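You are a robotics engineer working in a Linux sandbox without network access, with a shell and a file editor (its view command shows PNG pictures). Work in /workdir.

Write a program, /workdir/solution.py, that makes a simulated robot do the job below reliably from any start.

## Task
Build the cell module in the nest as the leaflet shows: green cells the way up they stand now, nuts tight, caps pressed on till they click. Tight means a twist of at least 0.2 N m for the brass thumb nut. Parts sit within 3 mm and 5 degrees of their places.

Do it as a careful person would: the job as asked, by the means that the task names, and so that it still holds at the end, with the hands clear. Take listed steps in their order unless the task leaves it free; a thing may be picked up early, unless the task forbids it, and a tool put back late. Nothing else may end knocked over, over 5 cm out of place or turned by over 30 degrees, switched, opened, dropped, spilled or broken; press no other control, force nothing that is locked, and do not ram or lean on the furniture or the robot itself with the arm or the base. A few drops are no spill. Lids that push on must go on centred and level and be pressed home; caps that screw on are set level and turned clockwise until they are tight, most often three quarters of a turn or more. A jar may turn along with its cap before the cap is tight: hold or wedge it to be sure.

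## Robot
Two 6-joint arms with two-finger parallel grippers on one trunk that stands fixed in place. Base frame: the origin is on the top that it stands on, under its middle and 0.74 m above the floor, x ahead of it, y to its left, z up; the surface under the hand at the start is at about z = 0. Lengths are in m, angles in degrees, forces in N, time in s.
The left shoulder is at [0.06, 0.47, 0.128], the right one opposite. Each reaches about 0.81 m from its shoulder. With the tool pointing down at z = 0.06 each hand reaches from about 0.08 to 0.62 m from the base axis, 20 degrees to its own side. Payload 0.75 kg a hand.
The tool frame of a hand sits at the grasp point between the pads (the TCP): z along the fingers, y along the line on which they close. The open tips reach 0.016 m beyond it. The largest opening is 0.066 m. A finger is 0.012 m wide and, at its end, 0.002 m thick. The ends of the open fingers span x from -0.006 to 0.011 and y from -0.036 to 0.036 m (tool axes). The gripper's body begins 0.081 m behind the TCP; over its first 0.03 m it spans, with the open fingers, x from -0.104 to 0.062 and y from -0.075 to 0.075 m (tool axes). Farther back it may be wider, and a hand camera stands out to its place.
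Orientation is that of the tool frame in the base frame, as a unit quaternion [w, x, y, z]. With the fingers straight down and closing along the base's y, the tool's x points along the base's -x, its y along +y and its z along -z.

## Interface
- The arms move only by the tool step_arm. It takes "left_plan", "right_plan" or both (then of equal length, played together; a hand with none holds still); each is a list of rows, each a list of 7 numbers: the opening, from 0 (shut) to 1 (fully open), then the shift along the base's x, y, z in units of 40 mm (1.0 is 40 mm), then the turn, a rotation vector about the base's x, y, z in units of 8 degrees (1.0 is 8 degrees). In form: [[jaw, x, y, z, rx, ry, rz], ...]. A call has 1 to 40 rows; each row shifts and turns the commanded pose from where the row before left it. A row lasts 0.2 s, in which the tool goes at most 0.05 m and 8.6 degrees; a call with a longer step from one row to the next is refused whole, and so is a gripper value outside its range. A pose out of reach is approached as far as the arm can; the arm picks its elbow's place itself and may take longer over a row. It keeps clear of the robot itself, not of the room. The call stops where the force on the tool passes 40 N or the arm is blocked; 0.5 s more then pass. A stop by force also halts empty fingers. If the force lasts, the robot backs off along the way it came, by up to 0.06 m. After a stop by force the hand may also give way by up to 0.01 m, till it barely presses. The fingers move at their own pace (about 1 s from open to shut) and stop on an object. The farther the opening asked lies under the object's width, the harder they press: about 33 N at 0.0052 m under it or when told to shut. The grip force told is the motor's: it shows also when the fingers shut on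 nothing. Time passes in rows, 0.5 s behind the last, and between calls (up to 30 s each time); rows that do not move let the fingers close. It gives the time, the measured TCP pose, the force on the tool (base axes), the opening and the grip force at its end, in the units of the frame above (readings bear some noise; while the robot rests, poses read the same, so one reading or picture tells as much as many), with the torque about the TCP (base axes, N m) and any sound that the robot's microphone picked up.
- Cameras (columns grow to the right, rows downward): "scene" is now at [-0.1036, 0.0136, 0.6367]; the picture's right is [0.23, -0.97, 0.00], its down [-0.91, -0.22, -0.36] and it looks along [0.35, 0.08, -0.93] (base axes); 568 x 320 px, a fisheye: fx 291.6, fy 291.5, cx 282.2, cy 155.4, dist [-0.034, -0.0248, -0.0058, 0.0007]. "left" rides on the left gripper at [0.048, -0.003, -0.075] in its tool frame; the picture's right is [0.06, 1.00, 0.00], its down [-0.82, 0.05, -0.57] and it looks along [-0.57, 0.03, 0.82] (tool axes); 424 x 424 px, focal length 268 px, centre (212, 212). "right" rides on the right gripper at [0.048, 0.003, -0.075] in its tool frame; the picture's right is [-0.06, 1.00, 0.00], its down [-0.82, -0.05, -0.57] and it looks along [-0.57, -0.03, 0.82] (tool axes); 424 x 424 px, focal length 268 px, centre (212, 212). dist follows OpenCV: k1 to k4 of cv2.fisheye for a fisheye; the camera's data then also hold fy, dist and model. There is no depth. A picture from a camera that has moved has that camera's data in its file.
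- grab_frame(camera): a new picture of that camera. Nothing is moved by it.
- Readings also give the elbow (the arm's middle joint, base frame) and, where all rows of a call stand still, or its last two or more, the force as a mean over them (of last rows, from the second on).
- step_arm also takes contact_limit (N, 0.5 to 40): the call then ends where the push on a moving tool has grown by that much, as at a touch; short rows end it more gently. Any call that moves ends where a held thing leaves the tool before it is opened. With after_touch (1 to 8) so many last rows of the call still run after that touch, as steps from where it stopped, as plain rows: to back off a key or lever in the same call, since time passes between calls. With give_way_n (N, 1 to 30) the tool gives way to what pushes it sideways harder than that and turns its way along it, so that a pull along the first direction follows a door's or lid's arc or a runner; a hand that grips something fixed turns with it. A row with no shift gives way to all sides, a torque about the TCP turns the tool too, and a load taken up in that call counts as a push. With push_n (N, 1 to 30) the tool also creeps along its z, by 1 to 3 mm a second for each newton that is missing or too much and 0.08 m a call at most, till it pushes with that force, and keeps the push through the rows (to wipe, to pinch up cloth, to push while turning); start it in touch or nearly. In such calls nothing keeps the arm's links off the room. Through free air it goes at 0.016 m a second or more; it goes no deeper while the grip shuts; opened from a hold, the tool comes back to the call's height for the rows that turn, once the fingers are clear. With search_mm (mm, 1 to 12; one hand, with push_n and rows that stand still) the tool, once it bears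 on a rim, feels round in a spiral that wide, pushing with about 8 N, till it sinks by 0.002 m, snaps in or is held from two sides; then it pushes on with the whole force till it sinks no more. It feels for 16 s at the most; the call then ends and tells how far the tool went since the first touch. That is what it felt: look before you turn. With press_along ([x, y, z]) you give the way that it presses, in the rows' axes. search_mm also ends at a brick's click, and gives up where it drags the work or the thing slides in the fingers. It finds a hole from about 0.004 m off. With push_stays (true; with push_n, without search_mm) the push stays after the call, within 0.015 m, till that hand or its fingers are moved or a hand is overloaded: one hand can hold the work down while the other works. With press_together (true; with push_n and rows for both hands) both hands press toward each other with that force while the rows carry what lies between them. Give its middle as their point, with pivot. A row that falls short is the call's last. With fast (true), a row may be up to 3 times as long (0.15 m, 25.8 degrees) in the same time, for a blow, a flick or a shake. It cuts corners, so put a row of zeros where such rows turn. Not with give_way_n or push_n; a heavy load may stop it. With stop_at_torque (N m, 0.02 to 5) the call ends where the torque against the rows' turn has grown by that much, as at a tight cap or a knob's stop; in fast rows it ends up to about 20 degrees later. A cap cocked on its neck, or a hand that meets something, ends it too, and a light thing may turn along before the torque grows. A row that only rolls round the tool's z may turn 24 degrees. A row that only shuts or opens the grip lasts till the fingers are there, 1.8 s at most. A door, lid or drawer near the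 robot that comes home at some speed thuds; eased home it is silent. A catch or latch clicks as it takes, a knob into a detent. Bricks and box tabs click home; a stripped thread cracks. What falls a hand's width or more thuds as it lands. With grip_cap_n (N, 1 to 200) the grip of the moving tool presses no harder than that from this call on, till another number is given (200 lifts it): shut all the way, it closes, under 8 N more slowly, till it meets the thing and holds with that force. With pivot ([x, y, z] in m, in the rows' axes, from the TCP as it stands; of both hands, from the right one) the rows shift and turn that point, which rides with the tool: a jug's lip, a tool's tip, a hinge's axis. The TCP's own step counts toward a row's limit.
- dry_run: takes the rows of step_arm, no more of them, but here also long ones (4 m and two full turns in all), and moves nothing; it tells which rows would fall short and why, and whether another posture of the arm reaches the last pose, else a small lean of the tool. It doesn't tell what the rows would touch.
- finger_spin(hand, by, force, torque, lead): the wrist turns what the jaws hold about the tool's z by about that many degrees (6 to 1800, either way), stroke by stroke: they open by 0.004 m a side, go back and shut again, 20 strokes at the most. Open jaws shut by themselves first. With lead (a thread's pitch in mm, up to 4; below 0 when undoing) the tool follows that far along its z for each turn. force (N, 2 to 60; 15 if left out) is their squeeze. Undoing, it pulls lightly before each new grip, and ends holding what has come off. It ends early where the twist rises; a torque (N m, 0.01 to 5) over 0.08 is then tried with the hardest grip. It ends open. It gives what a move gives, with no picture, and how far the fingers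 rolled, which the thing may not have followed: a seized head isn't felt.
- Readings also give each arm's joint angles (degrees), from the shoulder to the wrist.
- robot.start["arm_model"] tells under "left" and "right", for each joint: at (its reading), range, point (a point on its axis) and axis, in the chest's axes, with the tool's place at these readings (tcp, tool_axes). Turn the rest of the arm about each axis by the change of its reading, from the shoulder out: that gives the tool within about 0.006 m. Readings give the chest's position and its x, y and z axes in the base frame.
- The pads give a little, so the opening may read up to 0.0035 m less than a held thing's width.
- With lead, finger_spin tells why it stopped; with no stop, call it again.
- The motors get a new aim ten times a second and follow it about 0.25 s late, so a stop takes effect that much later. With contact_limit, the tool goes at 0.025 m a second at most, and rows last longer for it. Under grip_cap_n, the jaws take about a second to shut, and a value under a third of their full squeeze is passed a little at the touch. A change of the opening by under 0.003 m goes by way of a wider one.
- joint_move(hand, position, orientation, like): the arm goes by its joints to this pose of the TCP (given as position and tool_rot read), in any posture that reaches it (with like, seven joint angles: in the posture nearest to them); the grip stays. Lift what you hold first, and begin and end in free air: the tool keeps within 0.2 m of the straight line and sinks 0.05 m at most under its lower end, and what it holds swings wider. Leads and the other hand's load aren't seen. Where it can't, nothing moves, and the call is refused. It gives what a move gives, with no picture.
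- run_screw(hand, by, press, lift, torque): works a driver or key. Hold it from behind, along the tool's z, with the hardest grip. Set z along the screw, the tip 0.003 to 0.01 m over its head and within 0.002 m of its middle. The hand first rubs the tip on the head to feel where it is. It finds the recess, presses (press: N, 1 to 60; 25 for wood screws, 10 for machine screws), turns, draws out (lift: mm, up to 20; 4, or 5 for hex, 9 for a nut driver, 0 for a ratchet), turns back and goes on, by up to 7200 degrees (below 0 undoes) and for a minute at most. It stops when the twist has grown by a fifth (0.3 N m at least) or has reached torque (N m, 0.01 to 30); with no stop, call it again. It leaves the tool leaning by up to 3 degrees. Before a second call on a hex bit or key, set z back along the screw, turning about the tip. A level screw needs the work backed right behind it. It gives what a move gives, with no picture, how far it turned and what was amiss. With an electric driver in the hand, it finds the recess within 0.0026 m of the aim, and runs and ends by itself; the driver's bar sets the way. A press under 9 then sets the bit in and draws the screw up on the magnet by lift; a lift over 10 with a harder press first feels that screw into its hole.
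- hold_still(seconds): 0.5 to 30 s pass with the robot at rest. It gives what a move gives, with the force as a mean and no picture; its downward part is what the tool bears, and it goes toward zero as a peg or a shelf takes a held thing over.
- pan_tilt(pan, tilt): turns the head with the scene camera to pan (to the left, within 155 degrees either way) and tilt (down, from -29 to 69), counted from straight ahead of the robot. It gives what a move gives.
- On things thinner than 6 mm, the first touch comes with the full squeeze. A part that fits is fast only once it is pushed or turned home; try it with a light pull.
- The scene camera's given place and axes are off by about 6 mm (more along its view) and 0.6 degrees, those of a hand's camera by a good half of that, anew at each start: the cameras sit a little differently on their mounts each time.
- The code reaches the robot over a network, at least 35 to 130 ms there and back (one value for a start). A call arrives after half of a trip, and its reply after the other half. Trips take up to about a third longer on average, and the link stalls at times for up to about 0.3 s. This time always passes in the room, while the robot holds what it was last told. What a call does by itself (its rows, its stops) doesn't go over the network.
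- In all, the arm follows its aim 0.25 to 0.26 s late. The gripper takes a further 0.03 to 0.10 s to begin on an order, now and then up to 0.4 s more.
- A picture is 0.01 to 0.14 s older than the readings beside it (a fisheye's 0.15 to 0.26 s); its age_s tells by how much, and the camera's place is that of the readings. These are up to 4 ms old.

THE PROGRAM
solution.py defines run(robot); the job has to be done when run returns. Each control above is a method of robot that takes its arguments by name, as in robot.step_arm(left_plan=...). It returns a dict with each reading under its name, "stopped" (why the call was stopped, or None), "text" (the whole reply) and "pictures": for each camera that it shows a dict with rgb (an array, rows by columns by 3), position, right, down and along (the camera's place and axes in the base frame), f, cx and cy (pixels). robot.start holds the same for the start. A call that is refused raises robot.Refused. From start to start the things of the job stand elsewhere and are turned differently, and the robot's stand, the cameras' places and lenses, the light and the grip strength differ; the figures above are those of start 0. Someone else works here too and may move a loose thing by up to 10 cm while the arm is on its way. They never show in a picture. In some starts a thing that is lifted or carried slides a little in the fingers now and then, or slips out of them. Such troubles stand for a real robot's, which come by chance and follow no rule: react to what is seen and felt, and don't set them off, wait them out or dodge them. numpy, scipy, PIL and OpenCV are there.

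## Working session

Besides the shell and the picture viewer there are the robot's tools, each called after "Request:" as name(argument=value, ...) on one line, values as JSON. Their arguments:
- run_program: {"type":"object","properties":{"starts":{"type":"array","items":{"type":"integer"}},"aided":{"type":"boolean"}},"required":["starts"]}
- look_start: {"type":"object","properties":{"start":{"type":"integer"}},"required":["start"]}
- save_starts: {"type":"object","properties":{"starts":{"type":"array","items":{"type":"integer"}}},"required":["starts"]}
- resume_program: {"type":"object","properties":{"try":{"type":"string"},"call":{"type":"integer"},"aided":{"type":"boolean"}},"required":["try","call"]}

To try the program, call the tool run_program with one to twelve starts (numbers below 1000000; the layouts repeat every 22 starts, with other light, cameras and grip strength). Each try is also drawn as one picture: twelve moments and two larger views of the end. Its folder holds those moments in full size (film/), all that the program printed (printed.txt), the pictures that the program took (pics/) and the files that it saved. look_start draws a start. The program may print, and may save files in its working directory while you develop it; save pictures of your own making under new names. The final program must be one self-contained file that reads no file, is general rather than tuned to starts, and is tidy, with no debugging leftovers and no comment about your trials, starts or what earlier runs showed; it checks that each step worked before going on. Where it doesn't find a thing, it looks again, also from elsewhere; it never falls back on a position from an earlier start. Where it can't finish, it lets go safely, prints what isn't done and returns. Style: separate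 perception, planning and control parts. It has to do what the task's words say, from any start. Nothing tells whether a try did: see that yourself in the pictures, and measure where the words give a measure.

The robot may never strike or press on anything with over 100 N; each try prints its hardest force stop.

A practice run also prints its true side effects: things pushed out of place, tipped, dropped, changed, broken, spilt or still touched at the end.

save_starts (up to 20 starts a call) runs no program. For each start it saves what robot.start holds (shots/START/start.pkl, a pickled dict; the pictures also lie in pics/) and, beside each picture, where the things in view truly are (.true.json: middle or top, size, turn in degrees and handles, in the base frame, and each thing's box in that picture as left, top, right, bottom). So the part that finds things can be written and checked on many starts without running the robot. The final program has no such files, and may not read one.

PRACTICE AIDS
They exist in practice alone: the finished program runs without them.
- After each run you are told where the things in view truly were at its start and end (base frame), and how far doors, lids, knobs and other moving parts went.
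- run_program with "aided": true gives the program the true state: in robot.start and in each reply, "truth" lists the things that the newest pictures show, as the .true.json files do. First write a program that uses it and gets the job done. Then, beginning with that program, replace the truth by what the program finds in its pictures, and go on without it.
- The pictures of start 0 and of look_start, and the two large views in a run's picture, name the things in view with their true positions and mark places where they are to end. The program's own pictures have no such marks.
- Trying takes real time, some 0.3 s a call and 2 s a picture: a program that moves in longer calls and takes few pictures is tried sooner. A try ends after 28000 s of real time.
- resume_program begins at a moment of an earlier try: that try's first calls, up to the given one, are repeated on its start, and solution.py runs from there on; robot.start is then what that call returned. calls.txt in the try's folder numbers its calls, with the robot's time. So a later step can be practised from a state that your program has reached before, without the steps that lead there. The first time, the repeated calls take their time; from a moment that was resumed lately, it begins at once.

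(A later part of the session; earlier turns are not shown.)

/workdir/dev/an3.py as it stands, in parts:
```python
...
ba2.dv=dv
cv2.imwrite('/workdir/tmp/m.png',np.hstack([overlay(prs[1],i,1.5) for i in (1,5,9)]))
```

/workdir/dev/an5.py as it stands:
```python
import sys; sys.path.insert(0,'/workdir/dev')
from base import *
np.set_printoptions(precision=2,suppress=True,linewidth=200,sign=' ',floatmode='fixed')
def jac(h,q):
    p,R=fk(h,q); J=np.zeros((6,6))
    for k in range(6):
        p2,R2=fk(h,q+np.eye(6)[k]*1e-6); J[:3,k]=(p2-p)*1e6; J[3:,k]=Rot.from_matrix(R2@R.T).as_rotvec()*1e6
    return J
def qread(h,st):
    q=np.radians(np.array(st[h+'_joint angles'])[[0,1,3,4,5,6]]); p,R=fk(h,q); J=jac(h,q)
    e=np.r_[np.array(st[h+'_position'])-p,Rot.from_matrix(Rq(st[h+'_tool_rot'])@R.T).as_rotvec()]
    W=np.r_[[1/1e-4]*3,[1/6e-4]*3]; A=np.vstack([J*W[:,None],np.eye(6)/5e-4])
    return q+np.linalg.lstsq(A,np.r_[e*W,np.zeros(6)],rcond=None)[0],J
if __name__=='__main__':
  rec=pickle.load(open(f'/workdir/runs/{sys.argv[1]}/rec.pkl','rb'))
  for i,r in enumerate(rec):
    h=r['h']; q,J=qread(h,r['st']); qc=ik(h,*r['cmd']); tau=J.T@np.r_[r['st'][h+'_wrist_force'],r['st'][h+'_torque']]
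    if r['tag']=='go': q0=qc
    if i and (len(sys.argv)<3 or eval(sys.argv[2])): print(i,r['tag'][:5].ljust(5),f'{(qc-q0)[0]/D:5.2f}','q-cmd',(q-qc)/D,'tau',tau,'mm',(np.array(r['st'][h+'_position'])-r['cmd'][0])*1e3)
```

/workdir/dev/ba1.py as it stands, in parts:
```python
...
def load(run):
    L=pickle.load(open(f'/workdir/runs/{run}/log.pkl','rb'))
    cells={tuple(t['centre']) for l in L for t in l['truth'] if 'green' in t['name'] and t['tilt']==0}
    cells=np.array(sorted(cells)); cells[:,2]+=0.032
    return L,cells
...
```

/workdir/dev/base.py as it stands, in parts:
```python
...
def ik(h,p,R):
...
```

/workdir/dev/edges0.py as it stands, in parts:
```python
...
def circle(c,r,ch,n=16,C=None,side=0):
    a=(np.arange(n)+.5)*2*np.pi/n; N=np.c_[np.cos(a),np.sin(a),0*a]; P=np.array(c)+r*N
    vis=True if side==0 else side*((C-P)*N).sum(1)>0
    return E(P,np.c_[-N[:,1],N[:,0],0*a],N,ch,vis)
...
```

```bash
cd /workdir && cat > dev/an6.py <<'EOF'
from an5 import *
import cv2
def plot(series,W=560,H=260,title=''):
    im=np.full((H,W,3),255,np.uint8); xs=np.concatenate([s[0] for s in series]); ys=np.concatenate([s[1] for s in series])
    x0,x1,y0,y1=xs.min(),xs.max()+1e-9,ys.min(),ys.max()+1e-9
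    for k,(x,y) in enumerate(series):
        P=np.c_[40+(np.array(x)-x0)/(x1-x0)*(W-50),H-20-(np.array(y)-y0)/(y1-y0)*(H-40)].astype(np.int32); col=[(200,0,0),(0,0,220),(0,150,0),(150,0,150),(0,150,200),(0,0,0)][k%6]
        cv2.polylines(im,[P],False,col,1,cv2.LINE_AA)
        for p in P: cv2.circle(im,tuple(p.tolist()),2,col,-1)
    cv2.putText(im,f'{title} x[{x0:.2f},{x1:.2f}] y[{y0:.2f},{y1:.2f}]',(5,14),0,0.45,(0,0,0),1); return im
if __name__=='__main__':
  S=[[] for _ in range(6)]
  for run in ('007_start5','007_start27'):
    rec=pickle.load(open(f'/workdir/runs/{run}/rec.pkl','rb')); cur=None;al=[]
    for r in rec:
        if r['tag']=='go': cur=[]; al.append(cur); q0=ik(r['h'],*r['cmd'])
        if r['tag']=='tri':
            q,J=qread(r['h'],r['st']); qc=ik(r['h'],*r['cmd']); cur.append(np.r_[qc-q0,q-qc]/D)
    for a in al:
        if a:
            a=np.array(a)
            for j in range(6): S[j].append((np.arange(len(a)),a[:,6+j]-a[:,6+j].mean()))
  ims=[plot(S[j],title=f'q{j+1}-cmd') for j in range(6)]
  cv2.imwrite('/workdir/tmp/m.png',np.vstack([np.hstack(ims[:3]),np.hstack(ims[3:])]))
EOF
cd dev; python3 an6.py
```

```text
(no output)
```

View /workdir/tmp/m.png

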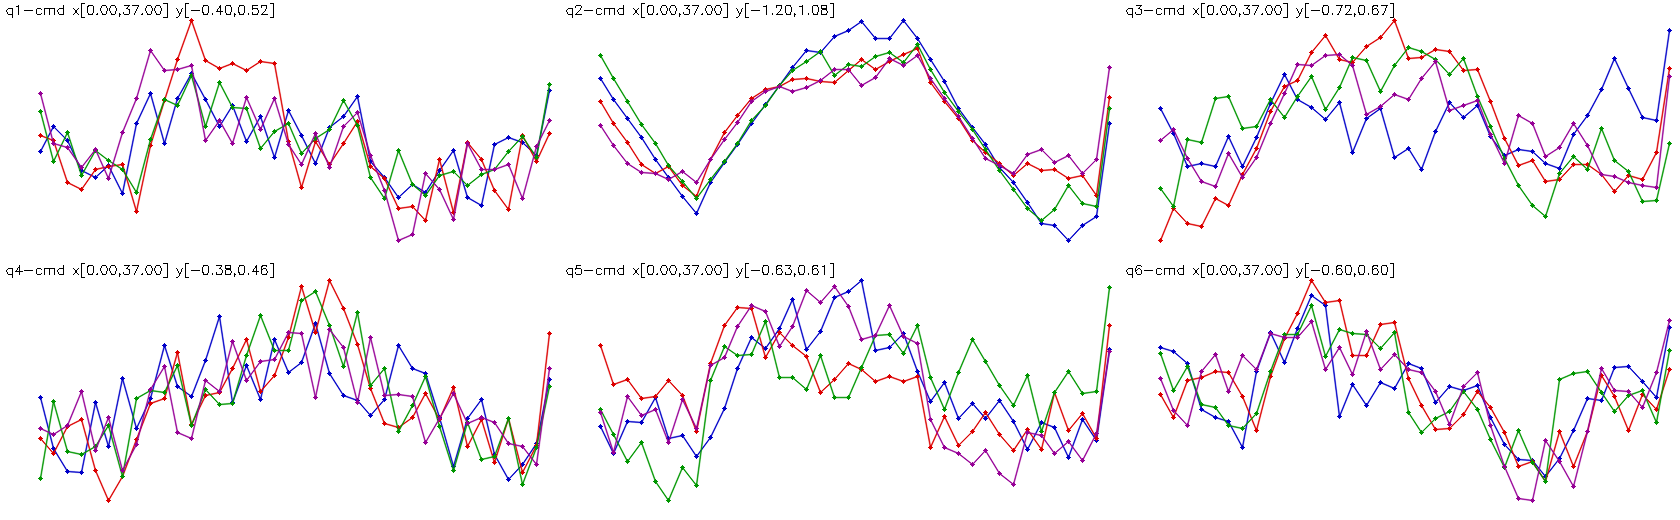

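```bash
cd /workdir; ls; ls dev tmp runs shots; wc -l dev/*.py; cat dev/base.py
```

```text
dev
pics
runs
shots
solution.py
start0
tmp
dev:
an1.py
an2.py
an3.py
an4.py
an5.py
an6.py
ba1.py
ba2.py
ba3.py
base.py
e2.py
e3.py
e4.py
edges0.py
kin0.py
rect.py

runs:
002_start1
003_start0
004_start14
004_start5
004_start6
005_start4
005_start9
007_start27
007_start5

shots:
0
1
10
11
12
13
14
15
16
17
18
19
2
22
23
3
4
5
6
7
8
9

tmp:
X_004_start14.pkl
X_004_start5.pkl
X_004_start6.pkl
X_005_start4.pkl
X_005_start9.pkl
ba2.pkl
ba3_1.0.pkl
ba3_2.2.pkl
init_004_start14.pkl
init_004_start5.pkl
init_004_start6.pkl
m.png
m2.png
mont.py
o1
o2
scenes0.png
scenes1.png
showlog.py
views.pkl
   20 dev/an1.py
   43 dev/an2.py
   10 dev/an3.py
   11 dev/an4.py
   19 dev/an5.py
   24 dev/an6.py
   81 dev/ba1.py
  128 dev/ba2.py
   70 dev/ba3.py
   48 dev/base.py
   46 dev/e2.py
   37 dev/e3.py
   36 dev/e4.py
   72 dev/edges0.py
   25 dev/kin0.py
   34 dev/rect.py
  704 total
import numpy as np, pickle, time
from scipy.spatial.transform import Rotation as Rot
np.set_printoptions(precision=4,suppress=True,linewidth=170)
def Rq(q): return Rot.from_quat([q[1],q[2],q[3],q[0]]).as_matrix()
def rz(a): c,s=np.cos(a),np.sin(a); return np.array([[c,-s,0],[s,c,0],[0,0,1.]])
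def ry(a): c,s=np.cos(a),np.sin(a); return np.array([[c,0,s],[0,1.,0],[-s,0,c]])
def rx(a): c,s=np.cos(a),np.sin(a); return np.array([[1.,0,0],[0,c,-s],[0,s,c]])
R0=np.diag([-1.,1,-1])
D=np.pi/180
def ori(yaw=0,pitch=0,roll=0):
    return rz(yaw*D)@ry(-pitch*D)@rx(roll*D)@R0
SG={'left':-1,'right':1}
def shoulder(h): return np.array([0.06,-0.47*SG[h],0.128])
LO=np.array([-175,-104,2,-175,-105,-175.])*D; HI=np.array([175,70,178,175,126,175.])*D
def fk(h,q):
    s=SG[h]; A=rz(s*q[0])@ry(q[1]); B=A@ry(q[2]); R=B@rz(s*q[3])@ry(q[4])@rz(s*q[5])
    return shoulder(h)+A@[0.0595,0,0.3]+B@[0,0,0.3]+R@[0,0,0.2],R
def ik(h,p,R):
    s=SG[h]; W=np.array(p)-0.2*R[:,2]-shoulder(h)
    q1=np.arctan2(W[1],W[0]); r=np.hypot(W[0],W[1]); d=np.hypot(r,W[2]); L1=np.hypot(.0595,.3); a0=np.arctan2(.0595,.3)
    c=(d*d-L1*L1-.09)/(2*L1*.3)
    if abs(c)>=1: return None
    e=np.arccos(c); u=np.arctan2(r,W[2])-np.arctan2(.3*np.sin(e),L1+.3*np.cos(e))
    q2=u-a0; q3=e+a0
    M=(rz(q1)@ry(q2+q3)).T@R
    q5=np.arccos(np.clip(M[2,2],-1,1)); q4=np.arctan2(M[1,2],M[0,2]); q6=np.arctan2(M[2,1],-M[2,0])
    q=np.array([s*q1,q2,q3,s*q4,q5,s*q6])
    return q if np.all(q>LO+.03) and np.all(q<HI-.03) else None
class B:
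    def __init__(s,robot):
        s.r=robot; s.st=robot.start; s.log=[]; s.cmd={h:s.pose(h) for h in SG}
    def pose(s,h): return np.array(s.st[h+'_position']),Rq(s.st[h+'_tool_rot'])
    def rows(s,h,rows,**kw):
        s.st=s.r.step_arm(**{h+'_plan':[list(map(float,r)) for r in rows]},**kw)
        return s.st
    def move(s,h,p,R,jaw=1,verbose=True,**kw):
        p0,R0_=s.pose(h)
        d=np.array(p)-p0; w=Rot.from_matrix(R@R0_.T).as_rotvec(degrees=True)
        n=int(max(np.linalg.norm(d)/0.04,np.linalg.norm(w)/8))+1
        t=time.time()
        s.rows(h,[[jaw,*(d/n/0.04),*(w/n/8)]]*n,**kw)
        p1,R1=s.pose(h)
        if verbose: print('move',h,np.round(p,4),'err',np.round((p1-p)*1000,1),np.round(Rot.from_matrix(R1@R.T).as_rotvec(degrees=True),2),s.st['stopped'],s.st[h+'_wrist_force'],s.st['clock'],round(time.time()-t,2))
    def shot(s,c,tag=''):
        r=s.r.grab_frame(camera=c)
        s.log.append(dict(cam=c,tag=tag,pic=r['pictures'][c],st={k:v for k,v in s.st.items() if k!='pictures'},truth=r.get('truth')))
        return r
    def save(s): pickle.dump(s.log,open('log.pkl','wb'))
```

View /workdir/start0/pics/000_scene.png

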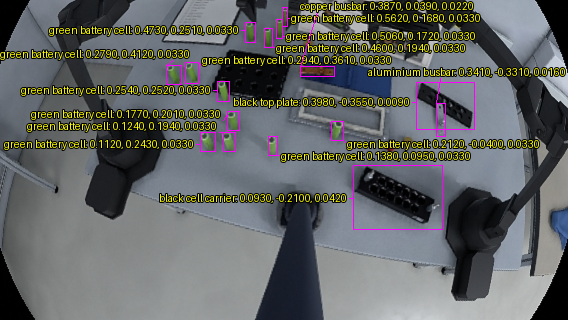

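```bash
cd /workdir; cat dev/edges0.py dev/ba3.py dev/rect.py; cat tmp/mont.py tmp/showlog.py
```

```text
import sys; sys.path.insert(0,'/workdir/dev')
from rect import *
CH={'dark':(-1/3,-1/3,-1/3),'bright':(1/3,1/3,1/3),'green':(-.5,1,-.5),'blue':(-1,0,1),'copper':(1,0,-1),'red':(1,-1,0),'any':(1/3,1/3,1/3),'brass':(.5,.5,-1)}
CN=list(CH)
def E(P,T,O,ch,vis=True,tag=0):
    P=np.asarray(P,float); n=len(P)
    return np.c_[P,np.broadcast_to(T,(n,3)),np.broadcast_to(O,(n,3)),np.full(n,CN.index(ch)),np.broadcast_to(vis,n),np.full(n,tag)]
def seg(a,b,O,ch,n,vis=True):
    a=np.array(a,float);b=np.array(b,float); t=(np.arange(n)+.5)/n
    return E(a+t[:,None]*(b-a),(b-a)/np.linalg.norm(b-a),O,ch,vis)
def box(L,W,z0,z1,C,ch,nl=30,nw=12,nz=2,c=(0,0),bottom=True):
    out=[]; cx,cy=c; top=C[2]>z1
    for s in (-1,1):
        v=s*(C[1]-cy)>W/2
        out.append(seg((cx-L/2,cy+s*W/2,z1),(cx+L/2,cy+s*W/2,z1),(0,s,1),ch,nl,v!=top))
        out.append(seg((cx-L/2,cy+s*W/2,z0),(cx+L/2,cy+s*W/2,z0),(0,s,-1),ch,nl,v and bottom))
        u=s*(C[0]-cx)>L/2
        out.append(seg((cx+s*L/2,cy-W/2,z1),(cx+s*L/2,cy+W/2,z1),(s,0,1),ch,nw,u!=top))
        out.append(seg((cx+s*L/2,cy-W/2,z0),(cx+s*L/2,cy+W/2,z0),(s,0,-1),ch,nw,u and bottom))
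        if nz:
          for t in (-1,1):
            out.append(seg((cx+s*L/2,cy+t*W/2,z0),(cx+s*L/2,cy+t*W/2,z1),(s,t,0),ch,nz,u!=(t*(C[1]-cy)>W/2)))
    return np.vstack(out)
def rectangle(L,W,z,ch,sign=1,nl=30,nw=12,vis=lambda n,d:True):
    out=[]
    for s in (-1,1):
        out.append(seg((-L/2,s*W/2,z),(L/2,s*W/2,z),(0,s*sign,0),ch,nl,vis(np.array([0,s,0]),W/2)))
        out.append(seg((s*L/2,-W/2,z),(s*L/2,W/2,z),(s*sign,0,0),ch,nw,vis(np.array([s,0,0]),L/2)))
    return np.vstack(out)
def circle(c,r,ch,n=16,C=None,side=0):
    a=(np.arange(n)+.5)*2*np.pi/n; N=np.c_[np.cos(a),np.sin(a),0*a]; P=np.array(c)+r*N
    vis=True if side==0 else side*((C-P)*N).sum(1)>0
    return E(P,np.c_[-N[:,1],N[:,0],0*a],N,ch,vis)
def sides(c,r,z0,z1,C,ch,n=8):
    d=C[:2]-c; L=np.hypot(*d); a0=np.arctan2(d[1],d[0]); b=np.arccos(min(1,r/L)); out=[]
    for s in (-1,1):
        N=np.array([np.cos(a0+s*b),np.sin(a0+s*b),0]); p=np.array([*c,0])+r*N
        out.append(seg(p+[0,0,z0],p+[0,0,z1],N,ch,n,L>r*1.2))
    return np.vstack(out)
def channels(rgb):
    im=cv2.GaussianBlur(rgb.astype(np.float32),(0,0),0.7)
    return [im@np.float32(CH[c]) for c in CN]
def search(chs,uv,nrm,ch,rad,mask=None):
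    s=np.arange(-rad-1,rad+1.01,0.5); tn=np.c_[-nrm[:,1],nrm[:,0]]
    prof=np.zeros((len(uv),len(s)),np.float32); bad=np.zeros(len(uv),bool)
    for k in np.unique(ch):
        m=ch==k
        for t in (-1,0,1):
            G=(uv[m,None]+s[None,:,None]*nrm[m,None]+t*tn[m,None]).astype(np.float32)
            prof[m]+=cv2.remap(chs[int(k)],G[...,0],G[...,1],cv2.INTER_CUBIC,borderMode=cv2.BORDER_REPLICATE)/3
    g=prof[:,:-2]-prof[:,2:]; s=s[1:-1]
    g[ch==CN.index('any')]=np.abs(g[ch==CN.index('any')])
    pk=(g[:,1:-1]>=g[:,:-2])&(g[:,1:-1]>g[:,2:])
    sc=np.where(pk,g[:,1:-1]*np.exp(-0.5*(s[1:-1]/(0.8*rad))**2),-1)
    j=sc.argmax(1)+1; i=np.arange(len(uv)); a,b,c=g[i,j-1],g[i,j],g[i,j+1]
    off=s[j]+0.5*0.5*(a-c)/np.minimum(a-2*b+c,-1e-6)
    return off,np.where(sc.max(1)>0,b,0)
FM=None
def finger_mask():
    global FM
    if FM is None:
        FM={}
        for h in SG:
            m=np.zeros((424,424),np.uint8)
            for poly in ([(-5,-5),(50,-5),(160,240),(155,290),(-5,255)],[(430,-5),(360,-5),(280,230),(285,285),(430,245)]):
                cv2.fillPoly(m,[423-np.array(poly)],1)
            FM[h]=m
    return FM
def rigid(x,kind):
    if kind=='flat': return rz(x[2]*D),np.array([x[0],x[1],0])*1e-3
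    if kind=='pt': return np.eye(3),np.array([x[0],x[1],0])*1e-3
    return Rot.from_rotvec(x[3:]*D).as_matrix(),x[:3]*1e-3
import sys; sys.path.insert(0,'/workdir/dev')
import ba2
from ba2 import *
from an2 import frames,grav,jac,prep,T
terms=sys.argv[1].split(','); GAM=float(sys.argv[2])
SIG=np.concatenate([T[t] for t in terms]); cut=np.cumsum([0]+[len(T[t]) for t in terms]); NX=len(SIG)
def cam(l,x,V):
    P={t:np.zeros(len(T[t])) for t in T}; P.update({t:x[cut[i]:cut[i+1]] for i,t in enumerate(terms)})
    h=l['cam']; q=l['q']
    dq=P['off']+P['sag']*l['g']+P['scale']*q+P['tau']*l['tau']+P['sgn']*np.tanh(l['tau']/[.5,.5,.5,.05,.05,.03])+P['gsgn']*np.tanh(l['g']/.05)+P['ecc'][:6]*np.sin(q)+P['ecc'][6:]*np.cos(q)
    ax,pt,p,R=frames(h,q+dq*D,P['len']*1e-3); Rb=Rot.from_rotvec([*P['base'][3:]*D,0]).as_matrix()
    p=Rb@(p-shoulder(h))+shoulder(h)+P['base'][:3]*1e-3; R=Rb@R
    return Rot.from_rotvec(V[3:]*D).as_matrix()@R@Rot.from_rotvec(P['cam'][3:]*D).as_matrix()@l['Rc'],p+R@(l['pc']+P['cam'][:3]*1e-3)+V[:3]*1e-3
Prob.cam=lambda s,i,X=None,V=None:cam(s.L[i],s.Y[s.L[i]['cam']] if X is None else X,s.V[i])
def solve(prs,dv,bias,rad,vsig):
    nd=len(dv); off=nd+len(CN); lay=[]
    for pr in prs:
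        o={}
        for h in SG: o[h]=off; off+=NX+5
        for j,b in enumerate(pr.B): o['b',j]=off; off+=len(b['x'])
        for i in range(len(pr.L)): o['v',i]=off; off+=6
        lay.append(o)
    H=np.zeros((off,off)); G=np.zeros(off); allr=[]
    def prior(k,val,sig):
        k=np.arange(k,k+len(val)); H[k,k]+=1/np.asarray(sig,float)**2; G[k]+=val/np.asarray(sig,float)**2
    prior(0,dv-np.array(list(DIM.values())),np.array([1e-3 if k in ('cH','kL','pL') else 3 for k in DIM])); prior(nd,bias,np.full(len(CN),0.3))
    d=dims(dv); dd=[dims(dv+np.eye(nd)[k]*0.01) for k in range(nd)]
    for pr,o in zip(prs,lay):
        for h in SG: prior(o[h],np.r_[pr.Y[h],pr.X[h][12],pr.I[h]],np.r_[SIG,1,1,1,1,.3])
        for j,b in enumerate(pr.B): prior(o['b',j],b['x']-b['x0'],np.full(len(b['x']),b['sig']))
        for i in range(len(pr.L)): prior(o['v',i],pr.V[i],[vsig[0]]*3+[vsig[1]]*3)
        pr.obs=measure(pr,dv,rad); JX={}
        for i,j,idx,n,tg,ch,st in pr.obs:
            h=pr.L[i]['cam']; R,p=pr.cam(i); fs=pr.X[h][12]; I=pr.I[h]; b=pr.B[j]; Rb,pb=rigid(b['x'],b['k']); C=Rb.T@(p-pb)
            if i not in JX:
                J=np.zeros((6,NX))
                for k in range(NX):
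                    R2,p2=pr.cam(i,pr.Y[h]+np.eye(NX)[k]*0.01); J[:3,k]=(p2-p)*1e5; M=R2@R.T; J[3:,k]=np.array([M[2,1],M[0,2],M[1,0]])/D*100
                JX[i]=J
            Pl=b['m'](d,C)[idx,:3]; P=Pl@Rb.T+pb; f=lambda P,fs=fs,I=I:((projI(R,p,P,fs,I)-tg)*n).sum(1)
            r0=f(P); r=r0+bias[ch]; g=np.stack([(f(P+np.eye(3)[k]*1e-5)-r0)*100 for k in range(3)],1)
            Jv=np.c_[-g,-np.cross((P-p)*1e3,g)*D]
            Jb=g[:,:2] if b['k']=='pt' else np.c_[g[:,:2],np.cross((P-pb)*1e3,g)[:,2]*D]
            key=b['m'].__name__
            if key not in USE: USE[key]=[k for k in range(nd) if np.abs(b['m'](dd[k],C)[:,:3]-b['m'](d,C)[:,:3]).max()>0]
            Jd=np.stack([(((b['m'](dd[k],C)[idx,:3]-Pl)@Rb.T)*g).sum(1)*1e5 for k in USE[key]],1)
            Ji=np.c_[(f(P,fs+.01)-r0)*100,np.stack([(f(P,fs,I+np.eye(4)[k]*.01)-r0)*100 for k in range(4)],1)]
            J=np.c_[Jd,np.eye(len(CN))[ch],Jv@JX[i],Ji,Jb,Jv]
            cols=np.r_[USE[key],nd+np.arange(len(CN)),o[h]+np.arange(NX+5),o['b',j]+np.arange(Jb.shape[1]),o['v',i]+np.arange(6)].astype(int)
            w=1/(1+(r/(rad/4))**2)**2/0.5**2*np.minimum(1,st/10)
            H[np.ix_(cols,cols)]+=J.T@(J*w[:,None]); G[cols]+=J.T@(w*r); allr.append(r)
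    x=-np.linalg.solve(H,G); dv+=x[:nd]; bias+=x[nd:nd+len(CN)]
    for pr,o in zip(prs,lay):
        for h in SG: pr.Y[h]=pr.Y[h]+x[o[h]:o[h]+NX]; pr.X[h][12]+=x[o[h]+NX]; pr.I[h]+=x[o[h]+NX+1:o[h]+NX+5]
        for j,b in enumerate(pr.B): b['x']=b['x']+x[o['b',j]:o['b',j]+len(b['x'])]
        for i in range(len(pr.L)): pr.V[i]+=x[o['v',i]:o['v',i]+6]
    allr=np.concatenate(allr); return np.median(np.abs(allr)).round(4)
if __name__=='__main__':
  prs,dv,bias=pickle.load(open('/workdir/tmp/ba2.pkl','rb'))
  for pr in prs:
    pr.chs=[channels((l['pic']['rgb']/160.)**GAM*160/GAM) for l in pr.L]; pr.Y={h:np.r_[pr.X[h][:12],np.zeros(NX-12)] for h in SG}
    for l in pr.L: prep(l)
  print([solve(prs,dv,bias,rad,(.4,.1)) for rad in (3,3,3,2.5,2.5,2.5)])
  print({k:round(float(v),2) for k,v in zip(DIM,dv)},dict(zip(CN,bias.round(2).tolist())))
  for pr in prs:
    for h in SG:
        idx=[i for i,l in enumerate(pr.L) if l['cam']==h]
        print(pr.run,h,pr.X[h][12].round(2),pr.I[h].round(2),'V',pr.V[idx].std(0).round(2),' '.join(t+str(pr.Y[h][cut[i]:cut[i+1]].round(1)) for i,t in enumerate(terms) if i>0))
    pr.chs=None
  pickle.dump((prs,dv,bias),open(f'/workdir/tmp/ba3_{GAM}.pkl','wb'))
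# offline: joint-offset calibration from cell tops, then top-down rectified views for measuring
import sys; sys.path.insert(0,'/workdir/dev')
from ba1 import *
def Qof(l):
    h=l['cam']; return np.radians(np.array(l['st'][h+'_joint angles'])[[0,1,3,4,5,6]])
def model_cam(l,x):
    h=l['cam']; q=Qof(l); Rr,pr=camRp(l['pic']); p0,Rt0=fk(h,q); p1,Rt1=fk(h,q+x[:6]*D)
    return (Rt1@Rot.from_rotvec(x[9:12]*D).as_matrix()@Rt0.T@Rr,p1+Rt1@(Rt0.T@(pr-p0)+x[6:9]*1e-3))
def calib(run):
    L,cells=load(run); L=[l for l in L if l['cam']!='scene' and l['tag']!='jaw']
    poses,obs=init(L,cells); X={}
    for h in SG:
        idx=[i for i,l in enumerate(L) if l['cam']==h]
        o=obs[np.isin(obs[:,0],idx)]
        def res(x):
            c={i:model_cam(L[i],x) for i in idx}
            r=[proj(*c[int(i)],cells[int(a)],f=267.6*(1+x[12]/100))-(u,v) for i,a,u,v in o]
            return np.r_[np.ravel(r),x[:6]/3,x[6:9]/3,x[9:12]/0.3,x[12]/0.5]
        s=least_squares(res,np.zeros(13),loss='soft_l1'); s=least_squares(res,s.x,loss='cauchy'); X[h]=s.x
        print(run,h,len(o),s.x.round(2),np.median(np.abs(s.fun[:-13])))
    return L,cells,X
def rectify(l,x,c,yaw,z,size,res=0.0004):
    R,p=model_cam(l,x); u=np.arange(-size[0]/2,size[0]/2,res); v=np.arange(size[1]/2,-size[1]/2,-res)
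    U,V=np.meshgrid(u,v); P=np.stack([U,V,0*U],-1)@rz(yaw*D).T+[c[0],c[1],z]
    uv=proj(R,p,P,267.6*(1+x[12]/100)).astype(np.float32)
    return cv2.remap(l['pic']['rgb'][...,::-1],uv[...,0],uv[...,1],cv2.INTER_CUBIC)
if __name__=='__main__':
    for run in ('004_start5','004_start6','004_start14','005_start4','005_start9'):
        L,cells,X=calib(run); pickle.dump(X,open(f'/workdir/tmp/X_{run}.pkl','wb'))
        if run=='004_start6':
            st=np.array([rectify(l,X[l['cam']],(0.33,0.08),-90,0.012,(0.5,0.3),0.0004) for l in L]).astype(np.float32)
            st[st.sum(-1)<130]=np.nan
            im=np.nan_to_num(np.nanpercentile(st[::2,::1,::1],50,axis=0)).astype(np.uint8) if False else np.nan_to_num(np.nanmedian(st[::3],axis=0)).astype(np.uint8)
            cv2.imwrite('/workdir/tmp/m.png',im)
import sys, cv2, numpy as np
def mont(files,out,cols=3,scale=1.0,rot=False,label=True,gamma=1.0):
    ims=[]
    for f in files:
        im=cv2.imread(f) if isinstance(f,str) else f
        if rot: im=im[::-1,::-1].copy()
        if gamma!=1: im=(255*(im/255.)**gamma).astype(np.uint8)
        im=cv2.resize(im,None,fx=scale,fy=scale,interpolation=cv2.INTER_CUBIC)
        if label and isinstance(f,str): cv2.putText(im,f.split('/')[-1][:-4],(5,16),0,0.5,(0,255,255),1)
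        ims.append(im)
    H=max(i.shape[0] for i in ims); W=max(i.shape[1] for i in ims)
    ims=[cv2.copyMakeBorder(i,0,H-i.shape[0],0,W-i.shape[1],0) for i in ims]
    while len(ims)%cols: ims.append(np.zeros_like(ims[0]))
    cv2.imwrite(out,np.vstack([np.hstack(ims[i:i+cols]) for i in range(0,len(ims),cols)]))
if __name__=='__main__':
    import argparse
    a=argparse.ArgumentParser(); a.add_argument('files',nargs='+'); a.add_argument('-o',default='/workdir/tmp/m.png'); a.add_argument('-c',type=int,default=3); a.add_argument('-s',type=float,default=1); a.add_argument('-r',action='store_true'); a.add_argument('-g',type=float,default=1)
    a=a.parse_args(); mont(a.files,a.o,a.c,a.s,a.r,True,a.g)
import sys,pickle,cv2,numpy as np
sys.path.insert(0,'/workdir/tmp')
from mont import mont
run=sys.argv[1]; L=pickle.load(open(f'/workdir/runs/{run}/log.pkl','rb'))
sel=sys.argv[2].split(',')
idx=[i for i,l in enumerate(L) if l['tag'] in sel or str(i) in sel]
ims=[]
for i in idx:
    im=L[i]['pic']['rgb'][::-1,::-1,::-1].copy()
    im=(255*(im/255.)**float(sys.argv[5] if len(sys.argv)>5 else 1)).astype(np.uint8)
    cv2.putText(im,f"{i} {L[i]['tag']}",(5,16),0,0.5,(0,255,255),1); ims.append(im)
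mont(ims,'/workdir/tmp/m.png',int(sys.argv[3]),float(sys.argv[4]))
```

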